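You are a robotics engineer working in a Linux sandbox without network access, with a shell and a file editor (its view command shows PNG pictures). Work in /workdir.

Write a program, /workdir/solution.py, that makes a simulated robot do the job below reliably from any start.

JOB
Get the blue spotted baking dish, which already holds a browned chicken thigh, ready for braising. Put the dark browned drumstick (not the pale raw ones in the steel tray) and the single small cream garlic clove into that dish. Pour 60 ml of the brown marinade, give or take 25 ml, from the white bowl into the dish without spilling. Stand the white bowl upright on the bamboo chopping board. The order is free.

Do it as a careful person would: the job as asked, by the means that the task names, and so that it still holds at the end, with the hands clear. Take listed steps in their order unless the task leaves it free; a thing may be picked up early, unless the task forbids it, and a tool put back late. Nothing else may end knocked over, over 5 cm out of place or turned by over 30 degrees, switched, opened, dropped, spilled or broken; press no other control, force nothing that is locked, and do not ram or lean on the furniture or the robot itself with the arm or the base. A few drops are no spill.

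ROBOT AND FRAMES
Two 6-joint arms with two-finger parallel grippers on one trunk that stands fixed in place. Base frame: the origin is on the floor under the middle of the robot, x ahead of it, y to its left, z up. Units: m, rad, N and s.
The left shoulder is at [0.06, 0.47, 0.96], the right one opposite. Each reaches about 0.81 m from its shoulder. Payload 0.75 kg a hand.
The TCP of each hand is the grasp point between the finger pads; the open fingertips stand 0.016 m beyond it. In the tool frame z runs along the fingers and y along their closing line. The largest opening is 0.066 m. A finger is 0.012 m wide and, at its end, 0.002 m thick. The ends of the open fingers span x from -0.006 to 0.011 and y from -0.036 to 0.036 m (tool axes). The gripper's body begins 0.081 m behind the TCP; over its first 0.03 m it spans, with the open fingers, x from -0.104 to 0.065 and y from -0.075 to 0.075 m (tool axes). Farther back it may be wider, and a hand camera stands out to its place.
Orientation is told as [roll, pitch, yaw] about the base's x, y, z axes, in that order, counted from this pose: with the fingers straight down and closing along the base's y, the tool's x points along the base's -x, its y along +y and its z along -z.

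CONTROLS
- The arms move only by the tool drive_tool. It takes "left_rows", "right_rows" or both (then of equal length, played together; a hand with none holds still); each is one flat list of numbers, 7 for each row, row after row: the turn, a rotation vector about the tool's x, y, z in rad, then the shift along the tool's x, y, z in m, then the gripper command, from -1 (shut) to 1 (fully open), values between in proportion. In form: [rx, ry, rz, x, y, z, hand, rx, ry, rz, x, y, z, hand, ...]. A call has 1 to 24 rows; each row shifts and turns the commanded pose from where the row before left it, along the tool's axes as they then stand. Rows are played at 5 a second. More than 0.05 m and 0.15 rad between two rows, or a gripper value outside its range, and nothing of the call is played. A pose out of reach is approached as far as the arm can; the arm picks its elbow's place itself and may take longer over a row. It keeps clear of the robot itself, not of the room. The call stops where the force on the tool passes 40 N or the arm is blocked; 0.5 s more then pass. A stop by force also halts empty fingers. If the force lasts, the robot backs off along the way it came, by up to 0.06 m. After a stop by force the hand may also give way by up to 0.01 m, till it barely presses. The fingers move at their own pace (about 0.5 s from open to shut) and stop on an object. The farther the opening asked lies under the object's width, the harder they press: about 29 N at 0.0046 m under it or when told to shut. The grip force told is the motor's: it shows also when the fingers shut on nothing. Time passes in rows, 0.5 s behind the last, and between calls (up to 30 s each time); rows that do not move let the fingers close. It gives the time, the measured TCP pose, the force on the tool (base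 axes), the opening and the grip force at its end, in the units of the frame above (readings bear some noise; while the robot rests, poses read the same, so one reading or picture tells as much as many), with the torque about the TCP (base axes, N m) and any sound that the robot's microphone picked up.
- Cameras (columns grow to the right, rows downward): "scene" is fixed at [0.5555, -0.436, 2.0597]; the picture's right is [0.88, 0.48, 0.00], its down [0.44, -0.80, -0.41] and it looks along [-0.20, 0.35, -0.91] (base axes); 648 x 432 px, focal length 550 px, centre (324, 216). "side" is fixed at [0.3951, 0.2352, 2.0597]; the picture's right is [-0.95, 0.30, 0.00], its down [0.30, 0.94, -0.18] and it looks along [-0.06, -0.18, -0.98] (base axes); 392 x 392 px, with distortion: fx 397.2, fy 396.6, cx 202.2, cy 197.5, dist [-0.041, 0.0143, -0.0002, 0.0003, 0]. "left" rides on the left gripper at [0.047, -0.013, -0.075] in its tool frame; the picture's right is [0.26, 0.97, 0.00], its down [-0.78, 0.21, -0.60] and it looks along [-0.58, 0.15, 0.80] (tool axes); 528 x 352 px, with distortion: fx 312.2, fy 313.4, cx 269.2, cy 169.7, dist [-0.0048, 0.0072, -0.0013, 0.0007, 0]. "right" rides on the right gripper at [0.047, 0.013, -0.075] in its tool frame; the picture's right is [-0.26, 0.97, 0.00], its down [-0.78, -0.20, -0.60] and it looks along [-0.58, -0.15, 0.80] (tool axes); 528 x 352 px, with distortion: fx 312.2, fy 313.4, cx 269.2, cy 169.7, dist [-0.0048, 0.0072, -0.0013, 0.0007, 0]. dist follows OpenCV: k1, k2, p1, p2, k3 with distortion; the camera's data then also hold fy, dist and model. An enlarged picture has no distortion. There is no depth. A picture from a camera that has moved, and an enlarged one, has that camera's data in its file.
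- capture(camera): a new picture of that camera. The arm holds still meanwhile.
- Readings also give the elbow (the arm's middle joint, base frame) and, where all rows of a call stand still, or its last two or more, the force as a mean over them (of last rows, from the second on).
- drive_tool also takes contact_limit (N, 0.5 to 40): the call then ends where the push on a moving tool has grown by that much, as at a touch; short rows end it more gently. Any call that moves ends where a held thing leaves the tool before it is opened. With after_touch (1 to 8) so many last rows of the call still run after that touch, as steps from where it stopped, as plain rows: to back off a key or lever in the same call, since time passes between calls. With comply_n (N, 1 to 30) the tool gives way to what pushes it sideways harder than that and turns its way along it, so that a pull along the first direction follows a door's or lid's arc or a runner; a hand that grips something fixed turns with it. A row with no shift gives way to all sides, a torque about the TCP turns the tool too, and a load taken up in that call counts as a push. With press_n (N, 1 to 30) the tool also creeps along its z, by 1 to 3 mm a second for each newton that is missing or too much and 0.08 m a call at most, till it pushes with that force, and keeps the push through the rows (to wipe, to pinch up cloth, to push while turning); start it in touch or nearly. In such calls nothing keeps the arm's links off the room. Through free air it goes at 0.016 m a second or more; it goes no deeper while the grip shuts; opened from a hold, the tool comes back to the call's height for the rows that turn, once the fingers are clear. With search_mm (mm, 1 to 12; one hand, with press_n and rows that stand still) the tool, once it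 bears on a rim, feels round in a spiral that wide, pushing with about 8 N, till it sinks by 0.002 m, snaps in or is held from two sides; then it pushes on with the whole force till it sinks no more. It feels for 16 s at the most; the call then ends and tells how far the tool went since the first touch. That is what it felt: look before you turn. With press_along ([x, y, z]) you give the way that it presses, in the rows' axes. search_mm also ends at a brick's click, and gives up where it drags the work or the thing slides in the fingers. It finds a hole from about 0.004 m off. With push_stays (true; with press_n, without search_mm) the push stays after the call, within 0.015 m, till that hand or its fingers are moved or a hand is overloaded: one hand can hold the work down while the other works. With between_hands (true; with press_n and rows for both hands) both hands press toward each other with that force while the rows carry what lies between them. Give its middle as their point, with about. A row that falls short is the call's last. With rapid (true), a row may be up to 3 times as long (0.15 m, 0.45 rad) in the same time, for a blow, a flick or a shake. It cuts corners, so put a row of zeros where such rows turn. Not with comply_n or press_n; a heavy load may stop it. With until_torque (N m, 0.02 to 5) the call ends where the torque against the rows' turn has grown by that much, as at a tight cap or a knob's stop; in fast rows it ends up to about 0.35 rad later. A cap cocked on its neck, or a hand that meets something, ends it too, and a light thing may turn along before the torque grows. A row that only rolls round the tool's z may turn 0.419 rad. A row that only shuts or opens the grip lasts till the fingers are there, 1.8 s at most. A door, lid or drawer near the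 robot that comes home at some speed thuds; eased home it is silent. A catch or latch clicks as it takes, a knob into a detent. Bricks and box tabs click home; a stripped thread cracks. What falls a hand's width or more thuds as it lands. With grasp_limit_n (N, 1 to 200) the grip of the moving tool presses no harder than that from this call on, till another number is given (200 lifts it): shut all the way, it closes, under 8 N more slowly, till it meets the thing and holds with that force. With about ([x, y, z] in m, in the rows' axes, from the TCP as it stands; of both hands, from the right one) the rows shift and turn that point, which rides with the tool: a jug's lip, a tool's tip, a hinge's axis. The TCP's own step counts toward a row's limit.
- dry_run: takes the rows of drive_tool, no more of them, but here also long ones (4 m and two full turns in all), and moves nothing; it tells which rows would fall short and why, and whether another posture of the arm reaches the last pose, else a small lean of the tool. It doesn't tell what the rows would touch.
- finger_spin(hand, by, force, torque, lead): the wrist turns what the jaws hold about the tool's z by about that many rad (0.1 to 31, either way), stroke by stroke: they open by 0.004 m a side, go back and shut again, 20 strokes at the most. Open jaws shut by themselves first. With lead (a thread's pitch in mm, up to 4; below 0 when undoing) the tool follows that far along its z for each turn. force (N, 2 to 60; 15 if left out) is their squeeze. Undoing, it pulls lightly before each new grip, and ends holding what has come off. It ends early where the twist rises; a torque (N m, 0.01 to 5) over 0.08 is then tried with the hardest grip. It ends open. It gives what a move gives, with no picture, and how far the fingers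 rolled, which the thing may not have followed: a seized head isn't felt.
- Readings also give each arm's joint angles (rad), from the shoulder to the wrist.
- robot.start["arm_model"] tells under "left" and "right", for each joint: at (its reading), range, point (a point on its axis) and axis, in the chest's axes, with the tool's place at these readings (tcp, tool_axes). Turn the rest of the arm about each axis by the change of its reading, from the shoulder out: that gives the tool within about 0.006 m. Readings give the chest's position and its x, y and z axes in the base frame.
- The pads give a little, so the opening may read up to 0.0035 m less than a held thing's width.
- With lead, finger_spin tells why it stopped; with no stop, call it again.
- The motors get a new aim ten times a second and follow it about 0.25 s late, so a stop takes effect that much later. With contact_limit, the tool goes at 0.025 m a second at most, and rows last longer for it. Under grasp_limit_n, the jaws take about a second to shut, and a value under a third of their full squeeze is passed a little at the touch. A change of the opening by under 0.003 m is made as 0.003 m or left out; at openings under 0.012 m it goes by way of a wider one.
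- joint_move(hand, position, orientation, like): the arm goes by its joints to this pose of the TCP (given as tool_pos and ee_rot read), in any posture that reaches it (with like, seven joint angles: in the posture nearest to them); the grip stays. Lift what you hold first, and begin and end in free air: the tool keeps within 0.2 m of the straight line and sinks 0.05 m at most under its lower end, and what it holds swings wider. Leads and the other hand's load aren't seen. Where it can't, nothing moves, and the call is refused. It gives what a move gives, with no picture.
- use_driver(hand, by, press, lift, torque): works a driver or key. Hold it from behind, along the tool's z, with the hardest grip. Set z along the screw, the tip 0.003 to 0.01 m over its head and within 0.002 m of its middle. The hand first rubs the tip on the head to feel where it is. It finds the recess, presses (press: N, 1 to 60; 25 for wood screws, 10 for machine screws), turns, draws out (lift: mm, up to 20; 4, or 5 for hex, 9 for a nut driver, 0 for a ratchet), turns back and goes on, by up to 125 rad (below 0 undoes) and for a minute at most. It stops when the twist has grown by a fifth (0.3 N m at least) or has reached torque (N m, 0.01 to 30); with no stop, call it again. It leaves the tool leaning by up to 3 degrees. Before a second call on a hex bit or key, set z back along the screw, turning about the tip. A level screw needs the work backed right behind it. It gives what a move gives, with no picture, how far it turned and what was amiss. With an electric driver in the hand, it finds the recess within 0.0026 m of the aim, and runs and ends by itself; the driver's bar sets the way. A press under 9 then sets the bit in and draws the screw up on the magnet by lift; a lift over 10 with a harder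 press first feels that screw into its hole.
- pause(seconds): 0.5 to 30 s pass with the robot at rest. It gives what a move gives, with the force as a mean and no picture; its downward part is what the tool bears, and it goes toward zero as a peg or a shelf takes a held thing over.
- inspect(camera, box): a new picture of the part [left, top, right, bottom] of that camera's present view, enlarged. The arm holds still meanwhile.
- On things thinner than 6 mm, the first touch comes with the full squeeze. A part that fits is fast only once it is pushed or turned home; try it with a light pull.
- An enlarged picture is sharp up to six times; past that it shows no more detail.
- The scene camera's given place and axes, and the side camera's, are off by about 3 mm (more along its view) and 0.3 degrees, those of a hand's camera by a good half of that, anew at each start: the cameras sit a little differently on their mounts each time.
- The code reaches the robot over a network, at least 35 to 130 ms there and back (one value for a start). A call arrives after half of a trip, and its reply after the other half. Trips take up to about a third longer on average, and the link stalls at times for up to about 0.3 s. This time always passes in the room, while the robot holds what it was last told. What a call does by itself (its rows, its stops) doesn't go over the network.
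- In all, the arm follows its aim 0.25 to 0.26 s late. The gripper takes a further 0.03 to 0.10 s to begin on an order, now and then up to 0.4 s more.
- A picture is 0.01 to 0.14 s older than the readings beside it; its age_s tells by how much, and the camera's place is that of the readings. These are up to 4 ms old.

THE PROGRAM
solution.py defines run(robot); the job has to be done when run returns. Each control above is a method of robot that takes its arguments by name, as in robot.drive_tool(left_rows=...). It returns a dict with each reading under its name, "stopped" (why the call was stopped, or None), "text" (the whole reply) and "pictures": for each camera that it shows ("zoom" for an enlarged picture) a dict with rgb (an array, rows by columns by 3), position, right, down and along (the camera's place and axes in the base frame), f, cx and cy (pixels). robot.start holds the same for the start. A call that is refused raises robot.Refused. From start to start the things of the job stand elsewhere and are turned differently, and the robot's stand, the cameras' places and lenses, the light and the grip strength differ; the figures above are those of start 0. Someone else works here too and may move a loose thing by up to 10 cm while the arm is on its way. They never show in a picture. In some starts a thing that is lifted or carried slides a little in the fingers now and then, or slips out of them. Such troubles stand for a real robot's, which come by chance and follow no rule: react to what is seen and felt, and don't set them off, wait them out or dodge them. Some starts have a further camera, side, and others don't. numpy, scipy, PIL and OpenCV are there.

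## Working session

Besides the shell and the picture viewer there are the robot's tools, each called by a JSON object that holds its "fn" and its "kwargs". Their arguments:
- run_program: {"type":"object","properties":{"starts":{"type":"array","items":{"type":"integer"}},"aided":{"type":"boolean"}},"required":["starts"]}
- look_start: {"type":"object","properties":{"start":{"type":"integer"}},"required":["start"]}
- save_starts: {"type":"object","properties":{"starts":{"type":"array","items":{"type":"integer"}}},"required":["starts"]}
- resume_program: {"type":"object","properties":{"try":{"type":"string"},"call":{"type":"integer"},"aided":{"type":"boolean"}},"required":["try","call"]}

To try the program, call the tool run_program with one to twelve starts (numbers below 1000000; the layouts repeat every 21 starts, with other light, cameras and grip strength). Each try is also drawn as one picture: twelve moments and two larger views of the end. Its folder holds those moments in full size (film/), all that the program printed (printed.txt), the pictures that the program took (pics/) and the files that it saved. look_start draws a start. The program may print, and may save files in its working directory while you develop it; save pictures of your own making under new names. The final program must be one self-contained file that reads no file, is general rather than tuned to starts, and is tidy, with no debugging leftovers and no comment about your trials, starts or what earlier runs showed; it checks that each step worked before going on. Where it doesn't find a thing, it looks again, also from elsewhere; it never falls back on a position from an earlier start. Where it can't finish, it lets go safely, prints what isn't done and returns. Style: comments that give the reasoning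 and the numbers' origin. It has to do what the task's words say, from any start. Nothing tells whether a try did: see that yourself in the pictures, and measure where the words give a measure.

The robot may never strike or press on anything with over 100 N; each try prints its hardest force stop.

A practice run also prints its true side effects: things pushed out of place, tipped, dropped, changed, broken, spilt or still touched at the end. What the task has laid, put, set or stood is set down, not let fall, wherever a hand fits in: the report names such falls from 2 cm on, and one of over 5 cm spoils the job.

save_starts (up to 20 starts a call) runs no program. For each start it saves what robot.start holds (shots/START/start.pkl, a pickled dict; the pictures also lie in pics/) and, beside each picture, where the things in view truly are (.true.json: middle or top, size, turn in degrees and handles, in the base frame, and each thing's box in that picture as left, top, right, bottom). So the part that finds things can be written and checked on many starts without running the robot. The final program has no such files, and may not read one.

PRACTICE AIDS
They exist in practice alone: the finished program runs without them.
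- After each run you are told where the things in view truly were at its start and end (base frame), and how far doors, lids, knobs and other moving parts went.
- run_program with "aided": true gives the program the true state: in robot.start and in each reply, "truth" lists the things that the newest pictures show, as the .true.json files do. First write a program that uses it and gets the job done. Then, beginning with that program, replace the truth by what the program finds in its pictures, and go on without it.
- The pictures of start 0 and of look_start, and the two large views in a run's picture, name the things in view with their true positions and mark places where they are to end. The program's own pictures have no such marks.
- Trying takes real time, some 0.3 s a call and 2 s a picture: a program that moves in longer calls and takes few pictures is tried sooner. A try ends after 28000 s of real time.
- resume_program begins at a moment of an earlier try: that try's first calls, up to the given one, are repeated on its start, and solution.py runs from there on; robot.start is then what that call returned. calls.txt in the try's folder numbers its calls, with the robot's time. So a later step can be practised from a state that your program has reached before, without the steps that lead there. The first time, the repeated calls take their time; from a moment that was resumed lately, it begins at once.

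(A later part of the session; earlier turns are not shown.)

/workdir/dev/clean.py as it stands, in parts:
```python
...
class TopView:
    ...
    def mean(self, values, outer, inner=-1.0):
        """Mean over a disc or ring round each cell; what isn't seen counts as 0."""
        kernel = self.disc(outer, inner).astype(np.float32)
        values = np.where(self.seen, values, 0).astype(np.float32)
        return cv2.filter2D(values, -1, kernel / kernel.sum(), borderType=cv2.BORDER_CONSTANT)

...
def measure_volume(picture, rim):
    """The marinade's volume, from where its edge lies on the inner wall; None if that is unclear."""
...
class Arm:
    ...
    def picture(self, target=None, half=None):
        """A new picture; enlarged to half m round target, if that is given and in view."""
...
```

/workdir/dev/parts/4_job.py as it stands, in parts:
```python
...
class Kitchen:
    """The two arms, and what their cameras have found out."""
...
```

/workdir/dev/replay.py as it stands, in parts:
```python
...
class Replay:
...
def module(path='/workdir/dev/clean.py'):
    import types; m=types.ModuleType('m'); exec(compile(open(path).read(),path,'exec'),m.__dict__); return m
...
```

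```bash
cd /workdir; head -30 runs/024_start119/log.txt | cut -c1-200; cat runs/024_start119/printed.txt; sed -n 20,42p runs/024_start119/calls.txt | cut -c1-200
```

```text
   #4 sight right dish q1.00 raw [ 0.4499 -0.0491  0.96  ] [0.6 0.6] fit [ 0.4543 -0.0447  0.9596] [0.1 0.1] off [ 0.   0.2  0.1  0.  -1.1 -0.1]
   #7 sight right dish q0.99 raw [ 0.4524 -0.0474  0.9574] [ 0.4 -0.4] fit [ 0.4528 -0.0481  0.9586] [ 0.2 -0.2] off [-0.   0.2  0.1 -0.  -0.8 -0.6]
   #10 sight right dish q0.89 raw [ 0.4532 -0.0493  0.9586] [-0.  -0.1] fit [ 0.4532 -0.0498  0.9588] [ 0.  -0.1] off [-0.   0.1  0.1 -0.1 -0.7 -0.5]
   #13 sight left dish q0.88 raw [ 0.4501 -0.0381  0.9514] [ 1.6 -1.3] fit [ 0.4532 -0.049   0.9593] [ 0.1 -0.1] off [-0.2  0.  -0.  -0.4 -0.5  2. ]
board [ 0.0709 -0.0301 -0.0413] 1.55 [ 0.4532 -0.049   0.9593]
   #19 sight right dish q0.99 raw [ 0.4532 -0.0482  0.9597] [-0.1  0.8] fit [ 0.4538 -0.0476  0.9596] [-0.1  0.7] off [-0.   0.1  0.1  0.  -0.9 -0.5]
drumstick [ 0.5553 -0.2631  0.936 ] [ 0.8958  0.4444 -0.    ] take [ 0.39  0.77  0.96  0.01  1.27 -0.07] put [-0.012  -0.056  -0.0176] [ 0.78  0.74  0.98 -0.05  1.28  0.33]
close [0.0004 0.     0.    ]
at [-0.0006  0.0004  0.0004]
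width 0.0163
   #34 sight left dish q0.89 raw [ 0.454  -0.0477  0.9591] [ 0.1 -0. ] fit [ 0.4541 -0.0479  0.9591] [ 0.1 -0. ] off [-0.1  0.   0.  -0.3 -0.5  2.1]
dish moved [ 0.0003 -0.0003  0.    ] width 0.0153
put [ 0.4418 -0.1036  0.942 ] [-0.0002  0.     -0.0006] 0.0153
   #42 sight right dish q0.95 raw [ 0.4536 -0.0475  0.9596] [-0.2  0.7] fit [ 0.454  -0.0471  0.9595] [-0.2  0.5] off [-0.1  0.2  0.2  0.1 -1.  -0.5]
   #44 sight right dish q0.99 raw [ 0.454  -0.0469  0.9594] [-0.2  0.5] fit [ 0.4542 -0.0466  0.9593] [-0.2  0.4] off [-0.2  0.2  0.2  0.2 -1.1 -0.5]
garlic clove [ 0.4262 -0.2442  0.9245] [0.0089 1.     0.    ] take [ 0.55  0.5   1.4  -0.    1.25 -1.01] put [-0.064  -0.032  -0.0173] [ 0.87  0.78  0.92 -0.    1.45 -0.69]
close [-0.002  -0.0011 -0.    ]
at [ 0.0004 -0.0007  0.0005]
width 0.0122
   #59 sight left dish q0.73 raw [ 0.4546 -0.0471  0.9593] [0.  0.1] fit [ 0.4545 -0.047   0.9592] [0. 0.] off [-0.1 -0.   0.  -0.3 -0.5  2. ]
dish moved [ 0.0004 -0.0005  0.    ] width 0.0122
put [ 0.3902 -0.0786  0.942 ] [0.0005 0.0011 0.0005] 0.0122
   #67 sight right dish q1.00 raw [ 0.4542 -0.0466  0.9594] [-0.1  0.5] fit [ 0.4545 -0.0464  0.9593] [-0.1  0.4] off [-0.2  0.2  0.2  0.3 -1.2 -0.5]
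   #71 sight left bowl q1.00 raw [0.4876 0.3376 0.9674] [ 1.  -2.7] fit [0.4878 0.3377 0.9672] [ 0.9 -2.4] off [ 0.3  0.   0.1 -0.6 -0.2  2.7]
   #73 sight left bowl q0.81 raw [0.4886 0.3369 0.9683] [ 0.1 -0. ] fit [0.4884 0.3368 0.9681] [ 0.1 -0. ] off [ 0.3  0.   0.2 -0.6 -0.3  2.7]
   #75 sight left bowl q0.94 raw [0.4893 0.3377 0.9678] [-1.1 -0.6] fit [0.4887 0.3379 0.9674] [-0.9 -0.5] off [ 0.4  0.1  0.1 -0.7 -0.1  2.8]
   #79 sight right bowl q0.95 raw [0.4986 0.3318 0.9652] [0.2 0.2] fit [0.4901 0.336  0.9676] [0.  0.2] off [ 0.1  0.1  0.   0.1 -0.5 -0.4]
   #81 sight right bowl q0.97 raw [0.4899 0.3357 0.9679] [0.  0.3] fit [0.49   0.3358 0.9681] [0.  0.3] off [ 0.1  0.1 -0.   0.1 -0.5 -0.4]
   #84 bowl [0.4981 0.3366 0.97  ] [4.  0.6] 0.79 in hand [ 8.  5. -0.] [3.8 0.6] w 0.0133 V 147 D 44
   #86 bowl [0.4909 0.3357 0.9733] [-5.3 -8.1] 0.88 in hand [  3.   1. -11.] [-0.1 -8.7] w 0.0116 V 153 D 43
20 22.9 s joint_move
21 22.9 s capture
22 25.4 s joint_move
23 25.5 s capture
24 28.1 s joint_move
25 29.7 s drive_tool
26 29.8 s capture
27 31.2 s drive_tool
28 32.6 s drive_tool
29 35.0 s drive_tool
30 36.4 s drive_tool
31 38.2 s drive_tool
32 40.2 s drive_tool
33 42.6 s drive_tool
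34 42.7 s inspect
35 45.0 s drive_tool
36 47.0 s drive_tool
37 49.0 s drive_tool
38 50.8 s drive_tool
39 52.6 s drive_tool
40 54.0 s drive_tool
41 56.6 s joint_move
42 56.7 s inspect
```

```bash
cd /workdir; for s in 115 117 121; do echo == $s; sed -n '/pour plan/,/^stand/p' runs/024_start$s/log.txt | grep -v sight | sed 's/in hand//' | awk '/^tilt/{printf "   -> %s %.0f\n",$2,$3;next}{printf "%s\n",$0}' | cut -c1-130 | paste -sd' ' | sed 's/    #/\n#/g' | sed 's/  */ /g'; done
```

```text
== 115
pour plan (np.float64(0.9000000000000001), -2.6, 0) 0.13499999999999998
#96 bowl [ 0.4109 -0.0891 1.0673] [ 1.2 -1. ] 0.81 [ -2. 2. -10.] [ -3.3 -10.2] w 0.0105 V 165 D 47
#98 bowl [ 0.412 -0.0951 1.0662] [ 0.6 -0.6] 0.82 [ -2. 2. -11.] [ -3.3 -10.3] w 0.0105 V 165 D 46
#101 bowl [ 0.4119 -0.0964 1.0675] [ 0.4 -0.3] 0.83 [ -3. 2. -10.] [ -3.3 -10.3] w 0.0105 V 165 D 47
#102 bowl [ 0.4119 -0.0964 1.0676] [ 0.4 -0.2] 0.84 [ -3. 2. -10.] [ -3.4 -10.2] w 0.0105 V 165 D 47 poured 0.0 of 165.20870058711276
#104 bowl [ 0.4125 -0.0957 1.061 ] [-15.6 -6.9] 0.8 [ -3. 2. -10.] [-3.8 -9.9] w 0.0105 V 133 D 47
#106 bowl [ 0.4126 -0.0947 1.0629] [-16.2 -8.1] 0.79 [ -2. 2. -11.] [ -3.9 -10. ] w 0.0105 V 136 D 46
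#108 bowl [ 0.4107 -0.0971 1.066 ] [-15.3 -6.9] 0.77 [ -3. 2. -11.] [ -3.8 -10. ] w 0.0105 V 138 D 47
#111 bowl [ 0.413 -0.0937 1.0686] [-23.6 -10. ] 0.83 [ -2. 2. -11.] [-4.6 -9.7] w 0.0105 V 131 D 47
#113 bowl [ 0.4118 -0.0946 1.0721] [-24.3 -10.4] 0.83 [ -3. 2. -10.] [-4.5 -9.6] w 0.0105 V 134 D 47 -> 27.8 -3
#115 bowl [ 0.4118 -0.0947 1.0725] [-25.7 -10.4] 0.86 [ -3. 2. -10.] [-4.6 -9.1] w 0.0105 V 133 D 47 -> 29.2 -2
#117 bowl [ 0.4126 -0.094 1.0743] [-26.5 -11.5] 0.87 [ -3. 2. -10.] [-4.7 -9.1] w 0.0105 V 133 D 46 -> 30.7 -2
#119 bowl [ 0.4115 -0.0949 1.0737] [-27.6 -11.7] 0.86 [ -2. 2. -10.] [-4.7 -8.7] w 0.0105 V 131 D 46 -> 32.1 -1
#121 bowl [ 0.4126 -0.0938 1.0717] [-29. -12.4] 0.84 [ -2. 3. -10.] [-4.6 -8.5] w 0.0105 V 134 D 46 -> 33.5 -3
#123 bowl [ 0.4131 -0.0942 1.0693] [-30. -12.9] 0.84 [ -2. 2. -10.] [-4.8 -8.3] w 0.0105 V 132 D 46 -> 35.0 -1
#125 bowl [ 0.4134 -0.0947 1.0686] [-31. -13.2] 0.82 [ -2. 3. -10.] [-4.8 -7.5] w 0.0105 V 124 D 46 -> 36.4 7
#127 bowl [ 0.4134 -0.0949 1.069 ] [-31.1 -13.4] 0.84 [ -2. 3. -10.] [-4.7 -7.7] w 0.0105 V 117 D 46 -> 36.4 14
#129 bowl [ 0.4134 -0.0952 1.0694] [-31. -13.3] 0.84 [ -2. 3. -10.] [-4.7 -7.6] w 0.0105 V 114 D 46 -> 36.4 17
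#131 bowl [ 0.4129 -0.0948 1.0682] [-32.1 -14. ] 0.84 [ -2. 3. -10.] [-4.6 -7.3] w 0.0105 V 106 D 46 -> 37.8 25
#133 bowl [ 0.4126 -0.0944 1.0677] [-32. -13.7] 0.82 [ -2. 3. -10.] [-4.6 -7. ] w 0.0105 V 101 D 45 -> 37.8 30
#135 bowl [ 0.4126 -0.0946 1.0673] [-31.9 -14.1] 0.82 [ -2. 3. -10.] [-4.4 -7.3] w 0.0105 V 94 D 45 -> 37.8 37
#137 bowl [ 0.4125 -0.0946 1.0669] [-31.9 -14. ] 0.84 [ -2. 3. -10.] [-4.4 -7.1] w 0.0105 V 90 D 45 -> 37.8 41
#139 bowl [ 0.4126 -0.0953 1.071 ] [-33. -14.1] 0.82 [ -2. 3. -10.] [-4.1 -6.8] w 0.0105 V 86 D 45 -> 39.2 44
#141 bowl [ 0.4129 -0.0949 1.0714] [-33.7 -15. ] 0.81 [ -2. 3. -10.] [-3.5 -7. ] w 0.0105 V 81 D 44 -> 40.7 50
#143 bowl [ 0.4128 -0.0949 1.0707] [-33.7 -15.1] 0.82 [ -2. 3. -10.] [-3.4 -6.9] w 0.0105 V 72 D 44 -> 40.7 59
#147 bowl [ 0.4131 -0.0942 1.0729] [-0.5 -3.6] 0.84 [ -3. 2. -11.] [ -3.4 -10.3] w 0.0105 V 84 D 47
#148 bowl [ 0.4131 -0.0942 1.0729] [-0.6 -3.6] 0.85 [ -3. 2. -11.] [ -3.5 -10.3] w 0.0105 V 84 D 47 poured 81.6036410419762 of 165.20870058711276 stand [0.1638 0.1211 0.0256] 0.014154228519895756 0.37616918638034125 [-0.7603 0.7836 1.1008 0.6444 0.5713 -1.8027]
== 117
pour plan (np.float64(0.7), -2.3, 0) 0.15
#100 bowl [ 0.4529 -0.045 1.0682] [ 1. -0.2] 0.8 [ -5. -2. -10.] [ -3.7 -10.5] w 0.0103 V 172 D 48
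#103 bowl [ 0.4534 -0.0462 1.0692] [ 0.9 -0.1] 0.8 [ -4. -3. -11.] [ -3.8 -10.5] w 0.0103 V 172 D 48
#104 bowl [ 0.4533 -0.0462 1.0692] [ 0.9 -0. ] 0.81 [ -5. -3. -11.] [ -3.8 -10.5] w 0.0103 V 172 D 48 poured 0.0 of 172.31091634226843
#106 bowl [ 0.4541 -0.0448 1.0641] [-12.9 -9.3] 0.87 [-4. -3. -8.] [-4.1 -9.7] w 0.0103 V 144 D 50
#108 bowl [ 0.4544 -0.0449 1.0659] [-13.3 -10.1] 0.89 [-5. -3. -8.] [-4.2 -9.8] w 0.0103 V 142 D 50
#111 bowl [ 0.4538 -0.0439 1.0669] [-20.4 -14. ] 0.85 [-4. -3. -8.] [-4.8 -9.6] w 0.0103 V 141 D 50
#113 bowl [ 0.4541 -0.0437 1.0688] [-21.5 -14.6] 0.87 [-5. -3. -8.] [-5. -9.3] w 0.0103 V 145 D 50 -> 27.2 -4
#115 bowl [ 0.4552 -0.0429 1.0711] [-22.4 -15.8] 0.86 [-5. -3. -8.] [-5. -9.4] w 0.0103 V 141 D 51 -> 28.6 0
#117 bowl [ 0.4543 -0.0433 1.0698] [-23.3 -16.4] 0.81 [-4. -3. -8.] [-5.2 -9.4] w 0.0103 V 138 D 51 -> 30.1 3
#119 bowl [ 0.454 -0.0438 1.07 ] [-24.4 -17. ] 0.83 [-5. -3. -7.] [-5.4 -9.2] w 0.0103 V 141 D 51 -> 31.5 0
#121 bowl [ 0.4548 -0.0432 1.0705] [-25.6 -17.6] 0.81 [-4. -2. -8.] [-5.4 -9.1] w 0.0103 V 146 D 50 -> 32.9 -5
#123 bowl [ 0.454 -0.0448 1.0741] [-26.5 -18.4] 0.8 [-4. -3. -7.] [-5.4 -9.2] w 0.0103 V 138 D 51 -> 34.4 3
#125 bowl [ 0.454 -0.0449 1.0746] [-26.6 -18.4] 0.82 [-5. -3. -7.] [-5.5 -9.1] w 0.0103 V 131 D 51 -> 34.4 10
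#127 bowl [ 0.454 -0.0452 1.075 ] [-26.5 -18.4] 0.81 [-5. -3. -7.] [-5.4 -9.2] w 0.0103 V 128 D 51 -> 34.4 13
#129 bowl [ 0.4548 -0.0447 1.072 ] [-27.5 -18.5] 0.83 [-4. -2. -6.] [-5.3 -8.7] w 0.0103 V 121 D 51 -> 35.8 20
#131 bowl [ 0.4544 -0.0448 1.0711] [-27.7 -18.7] 0.85 [-4. -3. -6.] [-5.4 -8.9] w 0.0103 V 119 D 51 -> 35.8 22
#133 bowl [ 0.4544 -0.0436 1.0702] [-28.5 -19.6] 0.84 [-4. -2. -6.] [-5.6 -8.7] w 0.0103 V 109 D 51 -> 37.2 31
#135 bowl [ 0.4538 -0.0436 1.0697] [-28.4 -19.9] 0.84 [-4. -3. -6.] [-5.5 -8.8] w 0.0103 V 102 D 52 -> 37.2 38
#137 bowl [ 0.4541 -0.0435 1.0692] [-28.5 -19.8] 0.87 [-4. -2. -6.] [-5.6 -8.7] w 0.0103 V 100 D 51 -> 37.2 41
#139 bowl [ 0.4549 -0.0438 1.0728] [-29.2 -20.6] 0.85 [-4. -2. -6.] [-5.5 -9. ] w 0.0103 V 96 D 51 -> 38.7 45
#141 bowl [ 0.4545 -0.0447 1.0723] [-30.6 -20.5] 0.83 [-4. -2. -6.] [-5.7 -8.5] w 0.0103 V 90 D 52 -> 40.1 51
#143 bowl [ 0.4544 -0.0448 1.0717] [-30.5 -20.5] 0.86 [-4. -3. -6.] [-5.5 -8.5] w 0.0103 V 83 D 52 -> 40.1 58
#147 bowl [ 0.4533 -0.043 1.0645] [ 1. -2.9] 0.83 [ -5. -3. -10.] [ -3.8 -10.5] w 0.0103 V 95 D 48
#148 bowl [ 0.4533 -0.0429 1.0643] [ 0.9 -2.9] 0.83 [ -5. -3. -10.] [ -3.8 -10.5] w 0.0103 V 95 D 48 poured 77.0062043028251 of 172.31091634226843 stand [0.1666 0.1232 0.0265] 0.016999999999999647 0.47361127232571526 [-0.653 0.7893 1.0953 0.6254 0.5626 -1.7834]
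== 121
pour plan (np.float64(0.7), -2.3, 0) 0.15
#97 bowl [ 0.4557 -0.0389 1.0711] [-5. 0.9] 0.86 [ 2. 6. -9.] [-4.9 -9.8] w 0.0099 V 154 D 47
#99 bowl [ 0.4517 -0.0451 1.07 ] [0.8 0.2] 0.81 [ 2. 5. -9.] [-4.9 -9.6] w 0.0099 V 157 D 48
#102 bowl [ 0.4521 -0.0459 1.0705] [0.7 0.3] 0.8 [ 2. 5. -9.] [-5. -9.6] w 0.0099 V 157 D 48
#103 bowl [ 0.4521 -0.0459 1.0705] [0.7 0.3] 0.8 [ 2. 5. -9.] [-5. -9.6] w 0.0099 V 157 D 48 poured 0.0 of 156.64952372716672
#105 bowl [ 0.4545 -0.0459 1.0586] [-13.4 -10.7] 0.87 [ 2. 6. -11.] [-4.3 -9.5] w 0.0099 V 127 D 45
#107 bowl [ 0.4542 -0.0456 1.0632] [-14.7 -10.6] 0.87 [ 2. 5. -11.] [-4.6 -9.3] w 0.0099 V 130 D 45
#109 bowl [ 0.4538 -0.0445 1.0626] [-14.7 -11.2] 0.85 [ 2. 5. -11.] [-4.6 -9.3] w 0.0099 V 124 D 45
#112 bowl [ 0.4545 -0.0441 1.0657] [-21.5 -15.6] 0.77 [ 2. 6. -12.] [-4.7 -9.9] w 0.0099 V 126 D 44
#114 bowl [ 0.4527 -0.044 1.0655] [-22.3 -16. ] 0.8 [ 2. 6. -13.] [-5. -9.7] w 0.0099 V 128 D 44 -> 28.6 -1
#116 bowl [ 0.4537 -0.0444 1.0719] [-23.2 -16.4] 0.81 [ 2. 6. -13.] [-4.9 -9.8] w 0.0099 V 128 D 44 -> 30.1 -1
#118 bowl [ 0.4539 -0.0449 1.0736] [-24.6 -16.7] 0.81 [ 2. 6. -13.] [-4.7 -9.6] w 0.0099 V 129 D 43 -> 31.5 -2
#120 bowl [ 0.4544 -0.043 1.0707] [-25.7 -18. ] 0.81 [ 1. 6. -13.] [-5. -9.9] w 0.0099 V 129 D 44 -> 32.9 -2
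#122 bowl [ 0.4535 -0.0432 1.0696] [-26.3 -18.5] 0.82 [ 2. 6. -13.] [-4.9 -9.9] w 0.0099 V 128 D 43 -> 34.4 -2
#124 bowl [ 0.453 -0.0439 1.07 ] [-27.4 -19.4] 0.87 [ 2. 6. -14.] [ -4.7 -10. ] w 0.0099 V 123 D 43 -> 35.8 4
#126 bowl [ 0.4528 -0.0439 1.0697] [-27.5 -19.4] 0.88 [ 2. 6. -14.] [ -4.7 -10. ] w 0.0099 V 116 D 43 -> 35.8 10
#128 bowl [ 0.4527 -0.044 1.0694] [-27.4 -19.3] 0.86 [ 1. 6. -13.] [-4.7 -9.9] w 0.0099 V 109 D 43 -> 35.8 18
#130 bowl [ 0.4526 -0.044 1.0692] [-27.5 -19.4] 0.86 [ 1. 6. -13.] [ -4.7 -10.1] w 0.0099 V 105 D 43 -> 35.8 21
#132 bowl [ 0.4543 -0.0437 1.0702] [-28.3 -19.9] 0.85 [ 1. 5. -14.] [ -4.6 -10.2] w 0.0099 V 101 D 43 -> 37.2 26
#134 bowl [ 0.4528 -0.0437 1.0661] [-29.1 -20.7] 0.82 [ 1. 6. -14.] [ -4.6 -10.3] w 0.0099 V 96 D 43 -> 38.7 30
#136 bowl [ 0.4531 -0.0442 1.0692] [-30.1 -21.2] 0.85 [ 2. 6. -14.] [ -4.7 -10.3] w 0.0099 V 89 D 43 -> 40.1 37
#138 bowl [ 0.4532 -0.0444 1.0698] [-30.1 -21.2] 0.86 [ 2. 6. -14.] [ -4.6 -10.3] w 0.0099 V 84 D 43 -> 40.1 42
#140 bowl [ 0.4535 -0.0446 1.0702] [-30. -21.3] 0.85 [ 2. 6. -14.] [ -4.5 -10.4] w 0.0099 V 79 D 43 -> 40.1 47
#142 bowl [ 0.454 -0.0445 1.0706] [-30.3 -21.4] 0.86 [ 1. 6. -14.] [ -4.5 -10.5] w 0.0099 V 75 D 43 -> 40.1 51
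#144 bowl [ 0.4528 -0.0455 1.0688] [-31.1 -21.5] 0.85 [ 2. 6. -14.] [ -4.5 -10.4] w 0.0099 V 73 D 43 -> 41.5 53
#146 bowl [ 0.4531 -0.0446 1.0687] [-32. -22.5] 0.83 [ 1. 5. -14.] [ -4.5 -10.5] w 0.0099 V 68 D 43 -> 43.0 58
#150 bowl [ 0.4546 -0.0419 1.0831] [-1.3 0.8] 0.83 [ 2. 5. -9.] [-5. -9.8] w 0.0099 V 77 D 48
#151 bowl [ 0.4547 -0.0418 1.083 ] [-1.3 0.9] 0.84 [ 2. 5. -9.] [-5.1 -9.8] w 0.0099 V 78 D 47 poured 79.07522632760512 of 156.64952372716672 stand [0.1682 0.1205 0.0258] 0.016999999999999647 0.2728118962067444 [-0.606 0.8073 1.0464 0.2945 0.5083 -1.3352]
```

```bash
cd /workdir; grep -il 'ml\|liquid\|volume\|fill' shots/*/pics/*.true.json 2>/dev/null | head -3; ls shots | tr '\n' ' '; cat dev/replay.py; cat dev/pic.py; cd dev; python3 pic.py 3 420 024_start115:102,104,111,123,143,148 2>&1 | tail -3
```

```text
0 1 10 11 12 13 14 15 16 17 18 19 2 20 21 22 23 24 25 26 27 28 29 3 30 31 32 33 34 35 36 37 38 39 4 5 6 7 8 9 import sys,pickle,json,glob,os
import numpy as np
np.set_printoptions(precision=4,suppress=True,linewidth=200)
class Refused(Exception): pass
class End(BaseException): pass
class Replay:
    Refused=Refused
    def __init__(s,run):
        s.start,s.rec=pickle.load(open(f'/workdir/runs/{run}/rec.pkl','rb')); s.i=0; s.log=[]
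    def __getattr__(s,name):
        def call(**k):
            if s.i>=len(s.rec) or s.rec[s.i][0]!=name: raise End(f'diverged at {s.i}')
            r=s.rec[s.i][2]; s.i+=1; s.log.append(s.rec[s.i-1])
            if isinstance(r,str): raise Refused(r)
            return r
        return call
def module(path='/workdir/dev/clean.py'):
    import types; m=types.ModuleType('m'); exec(compile(open(path).read(),path,'exec'),m.__dict__); return m
def pictures(m,run):
    """kitchen + all hand pictures of a run, by call number"""
    r=Replay(run); k=m.Kitchen(r); P={}
    for i,(n,kw,rep) in enumerate(r.rec):
        if n in('capture','inspect') and not isinstance(rep,str):
            cam=kw['camera']; d=rep['pictures']['zoom' if n=='inspect' else cam]
            P[i+1]=m.Picture(d,getattr(k,cam,None) if cam in('left','right') else None)
    return k,P
import sys,pickle,numpy as np,cv2
from PIL import Image
# pic.py cols height run:call[,call..] ...
cols,H=int(sys.argv[1]),int(sys.argv[2]); ims=[]
for a in sys.argv[3:]:
    run,calls=a.split(':'); st,rec=pickle.load(open(f'/workdir/runs/{run}/rec.pkl','rb'))
    for c in calls.split(','):
        if c=='close':
            c=[i+1 for i,(n,k,r) in enumerate(rec) if n=='capture' and k['camera']=='right' and rec[i-1][0]=='drive_tool'][0]
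        c=int(c)
        while rec[c-1][0] not in('capture','inspect'): c+=1
        n,k,r=rec[c-1]; im=np.array(r['pictures']['zoom' if n=='inspect' else k['camera']]['rgb'],np.uint8)
        im=cv2.resize(im,(H*3//2,H),interpolation=cv2.INTER_AREA); cv2.putText(im,f'{run[4:]} #{c}',(3,14),0,.45,(255,255,0),1); ims.append(im)
while len(ims)%cols: ims.append(ims[0]*0)
Image.fromarray(np.vstack([np.hstack(ims[i:i+cols]) for i in range(0,len(ims),cols)])).save('v.png')
```

View /workdir/dev/v.png

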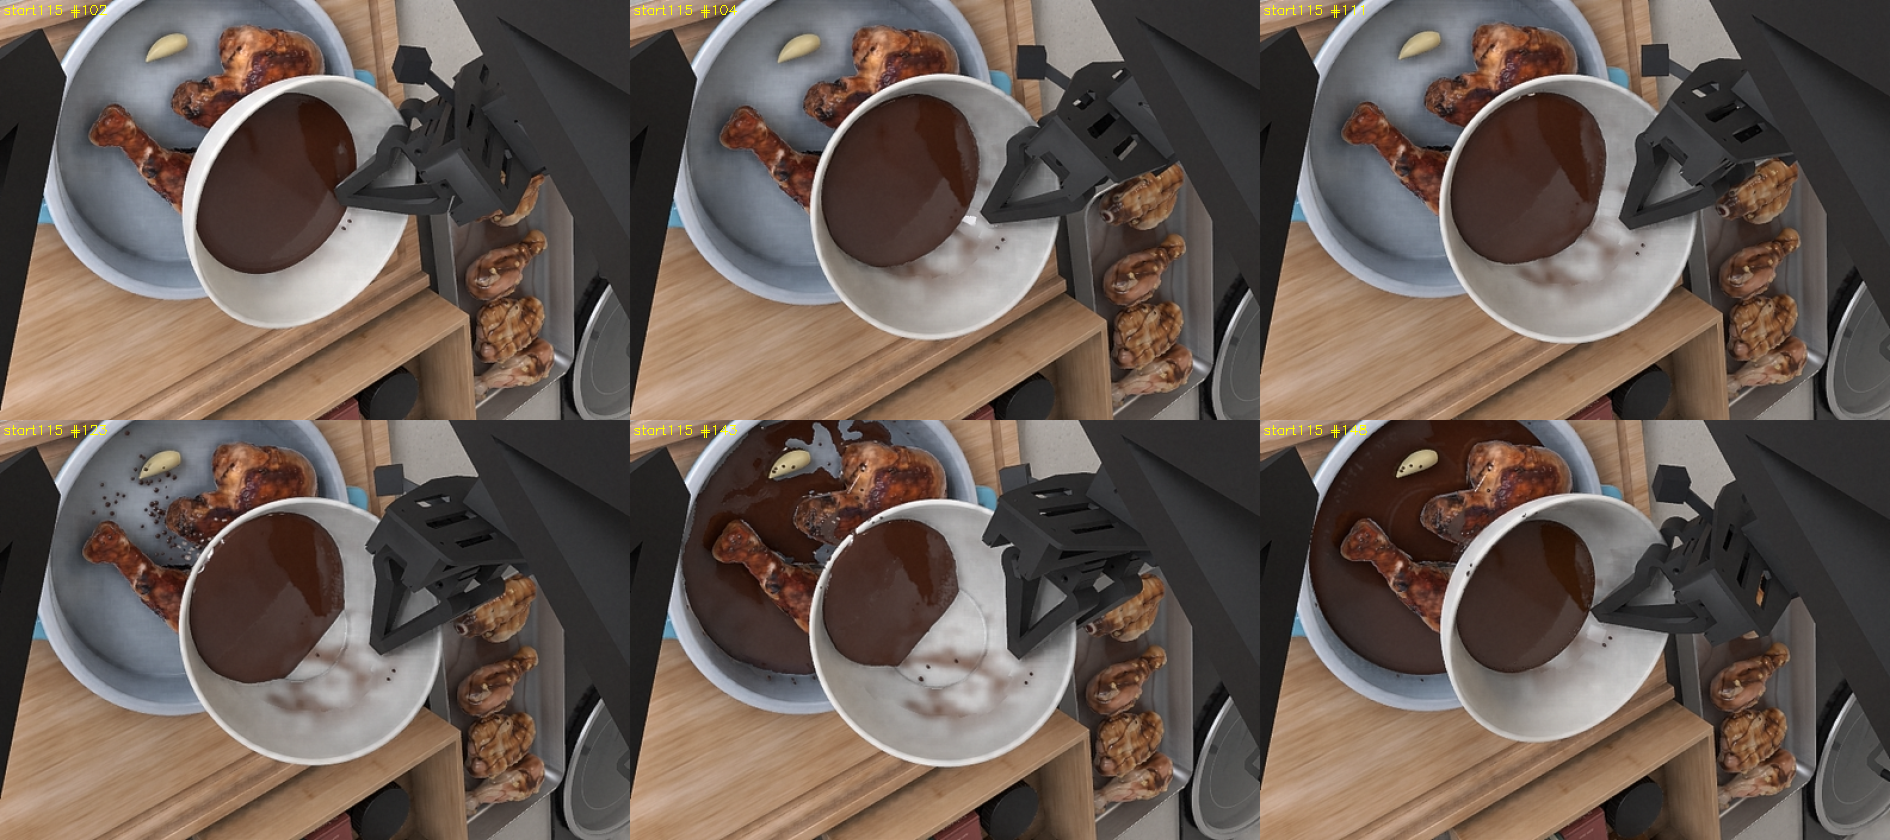

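```bash
cd /workdir/dev; cat > v1.py <<'E'
import glob,re,numpy as np
rows=[]
for d in sorted(glob.glob('/workdir/runs/0*_start*')):
    try: L=open(d+'/log.txt').read().split('\n')
    except: continue
    B=[]
    for i,l in enumerate(L):
        m=re.match(r'   #(\d+) bowl (\[.*?\]) (\[.*?\]) ([\d.]+).* V (\d+)',l)
        if m:
            n=np.radians([float(x) for x in m[3][1:-1].split()]); B.append((i,int(m[1]),np.degrees(np.arcsin(np.linalg.norm(n))),int(m[5])))
    p=[i for i,l in enumerate(L) if l.startswith('poured')]
    if len(p)!=2: continue
    lev0=[b for b in B if b[0]<p[0]][-2:]; mid=[b for b in B if p[0]<b[0]<p[1]]; lev1=mid[-2:]; mid=mid[:-2]
    if len(mid)<6: continue
    v=np.array([b[3] for b in mid]); t=np.array([b[2] for b in mid])
    base=np.median(v[:5]); k=np.argmax(v<base-6)
    rows.append((np.mean([b[3] for b in lev0]),base,t[k-1],t[k],v[-1],t[-1],np.mean([b[3] for b in lev1]),d[-12:]))
for r in sorted(rows): print('level %3.0f tilted %3.0f (d %3.0f) flow at %.1f-%.1f | end tilted %3d at %.1f level %3.0f | poured level %3.0f tilted %3.0f'%(r[0],r[1],r[0]-r[1],r[2],r[3],r[4],r[5],r[6],r[0]-r[6],r[1]-r[4]),r[7])
E
python3 v1.py
```

```text
level  78 tilted  67 (d  11) flow at 46.8-48.1 | end tilted  12 at 56.4 level  18 | poured level  60 tilted  55 018_start109
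level 113 tilted 100 (d  13) flow at 40.8-41.8 | end tilted  49 at 49.3 level  61 | poured level  52 tilted  51 018_start111
level 114 tilted 103 (d  10) flow at 36.4-38.4 | end tilted  50 at 44.5 level  60 | poured level  53 tilted  53 017_start100
level 114 tilted 100 (d  14) flow at 37.0-39.2 | end tilted  42 at 48.2 level  49 | poured level  65 tilted  58 024_start116
level 114 tilted 101 (d  13) flow at 37.6-38.7 | end tilted  47 at 47.8 level  56 | poured level  58 tilted  54 023_start100
level 114 tilted 103 (d  11) flow at 35.3-37.7 | end tilted  50 at 46.4 level  59 | poured level  55 tilted  53 021_start100
level 119 tilted 105 (d  14) flow at 37.9-39.8 | end tilted  46 at 46.4 level  55 | poured level  64 tilted  59 024_start123
level 120 tilted 106 (d  14) flow at 37.8-39.0 | end tilted  42 at 46.4 level  50 | poured level  70 tilted  64 021_start114
level 120 tilted 106 (d  14) flow at 38.1-39.2 | end tilted  47 at 44.6 level  57 | poured level  63 tilted  59 023_start102
level 121 tilted 107 (d  14) flow at 37.9-39.4 | end tilted  56 at 44.7 level  67 | poured level  54 tilted  51 017_start102
level 122 tilted 106 (d  16) flow at 39.3-40.7 | end tilted  50 at 46.9 level  61 | poured level  61 tilted  56 018_start112
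level 122 tilted 105 (d  18) flow at 38.2-39.3 | end tilted  50 at 47.6 level  65 | poured level  58 tilted  55 018_start107
level 123 tilted 109 (d  14) flow at 38.4-40.7 | end tilted  50 at 45.7 level  60 | poured level  62 tilted  59 021_start108
level 124 tilted 111 (d  13) flow at 36.6-37.5 | end tilted  55 at 44.8 level  66 | poured level  58 tilted  56 017_start104
level 124 tilted 111 (d  14) flow at 35.7-37.2 | end tilted  55 at 45.0 level  67 | poured level  58 tilted  56 023_start104
level 126 tilted 111 (d  14) flow at 37.4-38.9 | end tilted  56 at 44.1 level  68 | poured level  58 tilted  55 018_start110
level 127 tilted 114 (d  13) flow at 40.0-41.3 | end tilted  59 at 45.1 level  70 | poured level  57 tilted  55 s/016_start4
level 131 tilted 117 (d  14) flow at 34.9-36.5 | end tilted  68 at 41.0 level  77 | poured level  54 tilted  49 024_start118
level 142 tilted 124 (d  18) flow at 35.8-37.0 | end tilted  66 at 42.5 level  76 | poured level  66 tilted  58 024_start122
level 142 tilted 129 (d  13) flow at 37.9-38.5 | end tilted  71 at 44.0 level  81 | poured level  61 tilted  58 020_start109
level 144 tilted 128 (d  16) flow at 37.2-37.2 | end tilted  75 at 42.7 level  87 | poured level  57 tilted  53 021_start113
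level 144 tilted 131 (d  14) flow at 37.0-38.3 | end tilted  74 at 43.3 level  96 | poured level  48 tilted  57 023_start109
level 145 tilted 130 (d  15) flow at 37.4-38.3 | end tilted  77 at 41.9 level  90 | poured level  55 tilted  53 021_start109
level 145 tilted 131 (d  14) flow at 35.3-36.7 | end tilted  81 at 42.9 level  88 | poured level  57 tilted  50 018_start113
level 150 tilted 131 (d  19) flow at 34.9-36.2 | end tilted  73 at 40.6 level  86 | poured level  64 tilted  58 017_start106
level 152 tilted 133 (d  19) flow at 34.1-36.2 | end tilted  79 at 39.9 level  92 | poured level  60 tilted  54 024_start105
level 153 tilted 136 (d  17) flow at 34.2-36.1 | end tilted  81 at 40.2 level  91 | poured level  62 tilted  55 017_start101
level 154 tilted 135 (d  19) flow at 32.8-34.5 | end tilted  79 at 41.9 level  86 | poured level  68 tilted  56 021_start101
level 156 tilted 137 (d  19) flow at 34.3-35.3 | end tilted  83 at 38.1 level  96 | poured level  60 tilted  54 024_start120
level 156 tilted 139 (d  17) flow at 35.8-37.2 | end tilted  83 at 42.0 level  93 | poured level  63 tilted  56 024_start119
level 157 tilted 127 (d  30) flow at 35.9-36.0 | end tilted  68 at 43.1 level  78 | poured level  80 tilted  59 024_start121
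level 160 tilted 140 (d  20) flow at 32.3-34.1 | end tilted  82 at 38.6 level  92 | poured level  68 tilted  58 017_start103
level 164 tilted 144 (d  20) flow at 33.9-34.7 | end tilted  86 at 40.8 level  97 | poured level  67 tilted  58 s/016_start0
level 165 tilted 134 (d  31) flow at 34.7-36.0 | end tilted  72 at 40.1 level  84 | poured level  81 tilted  62 024_start115
level 172 tilted 142 (d  30) flow at 34.3-34.4 | end tilted  83 at 39.9 level  95 | poured level  77 tilted  59 024_start117
```

```bash
cd /workdir/dev; cat > v2.py <<'E'
import sys,re,numpy as np
from replay import *
m=module()
for run in sys.argv[1:]:
    r=Replay(run); out=[]
    old=m.Kitchen.note
    def note(self,picture,vessel,rim,old=old):
        old(self,picture,vessel,rim)
        if vessel is m.BOWL: out.append('#%d%s:%.0f'%(r.i,picture.arm.side[0],m.measure_volume(picture,rim)))
    m.Kitchen.note=note
    m.print=lambda *a,**k:None
    try: m.run(r)
    except End as e: out.append(str(e))
    m.Kitchen.note=old
    L=open(f'/workdir/runs/{run}/log.txt').read()
    pre=L.split('poured')[0]; post=L.split('stand [')[-1]
    f=lambda s:' '.join('%s/%s'%x for x in re.findall(r'V (\d+) D (\d+)',s))
    print(run,' '.join(out),'\n   held before:',f(pre),'\n   held after:',f(post))
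E
python3 v2.py 024_start115 024_start117 024_start121 023_start109 024_start119 024_start120 024_start105 024_start122 023_start100
```

```text
024_start115 #69l:156 #71l:147 #73l:152 #80r:154 #82r:155 #168r:85 
   held before: 136/43 161/43 164/43 165/43 163/44 165/47 165/46 165/47 165/47 
   held after: 83/42 86/42 86/42 86/42 85/42
024_start117 #71l:167 #73l:156 #75l:162 #82r:166 #84r:165 #170r:96 
   held before: 176/44 170/45 176/44 175/44 176/44 172/45 172/48 172/48 172/48 
   held after: 98/48 98/47 98/48 95/49 98/49
024_start121 #71l:144 #73l:129 #75l:143 #79r:151 #81r:147 #177r:76 
   held before: 127/41 144/39 145/39 148/39 146/39 145/40 154/47 157/48 157/48 157/48 
   held after: 80/46 77/46 76/46 76/46 77/45 76/46 76/46
023_start109 #71l:153 #73l:138 #75l:149 #79r:147 #81r:147 #163r:87 
   held before: 158/47 144/48 145/46 146/46 146/46 147/46 145/50 144/50 145/50 
   held after: 94/49 97/48 97/47 95/48 96/48
024_start119 #71l:157 #73l:154 #75l:157 #79r:157 #81r:158 #167r:93 
   held before: 147/44 153/43 155/43 157/43 157/43 158/45 156/44 156/44 156/44 
   held after: 91/45 93/45 92/46 92/46 93/46
024_start120 #71l:162 #73l:152 #75l:158 #81r:162 #83r:159 #161r:94 
   held before: 167/46 135/46 158/46 159/46 156/47 155/45 156/44 156/44 156/44 
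   held after: 91/47 93/47 93/48 95/47 96/50 94/50
024_start105 #71l:152 #73l:139 #75l:152 #81r:156 #83r:156 #163r:89 
   held before: 147/42 135/40 154/41 154/41 152/43 154/43 153/43 153/43 152/43 152/42 
   held after: 89/39 90/38 90/39 89/39 90/39 91/39
024_start122 #71l:138 #73l:111 #75l:140 #79r:147 #81r:144 #165r:75 
   held before: 127/42 150/41 143/42 142/42 142/42 142/47 142/47 142/47 
   held after: 78/43 75/43 76/43 76/44 76/43
023_start100 #71l:116 #73l:110 #75l:117 #79r:116 #81r:115 #173r:54 
   held before: 96/43 100/41 117/41 116/42 117/42 116/43 115/43 114/43 114/43 114/42 
   held after: 54/42 57/42 55/42 55/42 55/42 54/42
```

```bash
cd /workdir; printf 'def run(robot):\n    print(robot.start["right_width"], robot.start["right_finger_force"])\n' > solution.py
```

```text
(no output)
```

{"fn": "resume_program", "kwargs": {"try": "024_start119", "call": 30}}

```text
start 119: the program ran to its end; ended at 36 s after 0 calls; force stops 0; side effects: seared drumstick broken; board is still touched; seared drumstick is still touched; picture: runs/025_start119/film.png
truly, at the start (base frame, m): browned chicken drumstick middle [0.58, -0.241, 0.94], turned -90.0 degrees; spotted baking dish middle [0.45, -0.05, 0.939], turned -105.0 degrees; garlic clove middle [0.42, -0.25, 0.924], turned -90.0 degrees; marinade bowl middle [0.486, 0.337, 0.934], turned -84.0 degrees; chopping board top [0.51, -0.08, 0.918], turned -90.0 degrees; browned chicken thigh middle [0.434, -0.01, 0.946], turned -90.0 degrees; bamboo chopping board middle [0.515, -0.081, 0.914], turned -92.0 degrees; rice cup middle [0.4, -0.51, 0.926], turned -90.0 degrees
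truly, at the end (base frame, m): browned chicken drumstick middle [0.578, -0.233, 0.941], turned -88.0 degrees; spotted baking dish middle [0.45, -0.05, 0.939], turned -105.0 degrees; garlic clove middle [0.42, -0.25, 0.924], turned -90.0 degrees; marinade bowl middle [0.486, 0.337, 0.934], turned -84.0 degrees; chopping board top [0.51, -0.08, 0.918], turned -90.0 degrees; bamboo chopping board middle [0.515, -0.081, 0.914], turned -91.0 degrees; glass measuring jug middle [0.78, -0.262, 0.961], turned 67.0 degrees; rice cup middle [0.4, -0.51, 0.926], turned -90.0 degrees; peppermint tea box middle [0.751, -0.074, 0.964], turned -92.0 degrees; browned chicken thigh middle [0.434, -0.01, 0.946], turned -90.0 degrees; hibiscus tea box middle [0.755, -0.017, 0.942], turned -92.0 degrees; ginger tea box middle [0.815, -0.075, 0.964], turned -92.0 degrees; lime middle [0.709, -0.545, 0.929], turned -92.0 degrees; lime middle [0.687, -0.583, 0.93], turned -92.0 degrees; black tea tin middle [0.762, 0.048, 0.937], turned -90.0 degrees; tin lid middle [0.762, 0.048, 0.966], turned -90.0 degrees
truly, parts that move: oven temperature dial turns from 0 (shut) to 260 (open) degrees: 0 at the start, 0 to 0 on the way, 0 at the end; hob four zone key slides from 0 (shut) to 2 (open) mm: -0 at the start, -0 to -0 on the way, -0 at the end; hob three zone key slides from 0 (shut) to 2 (open) mm: -0 at the start, -0 to -0 on the way, -0 at the end
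0.0163 32.7
```

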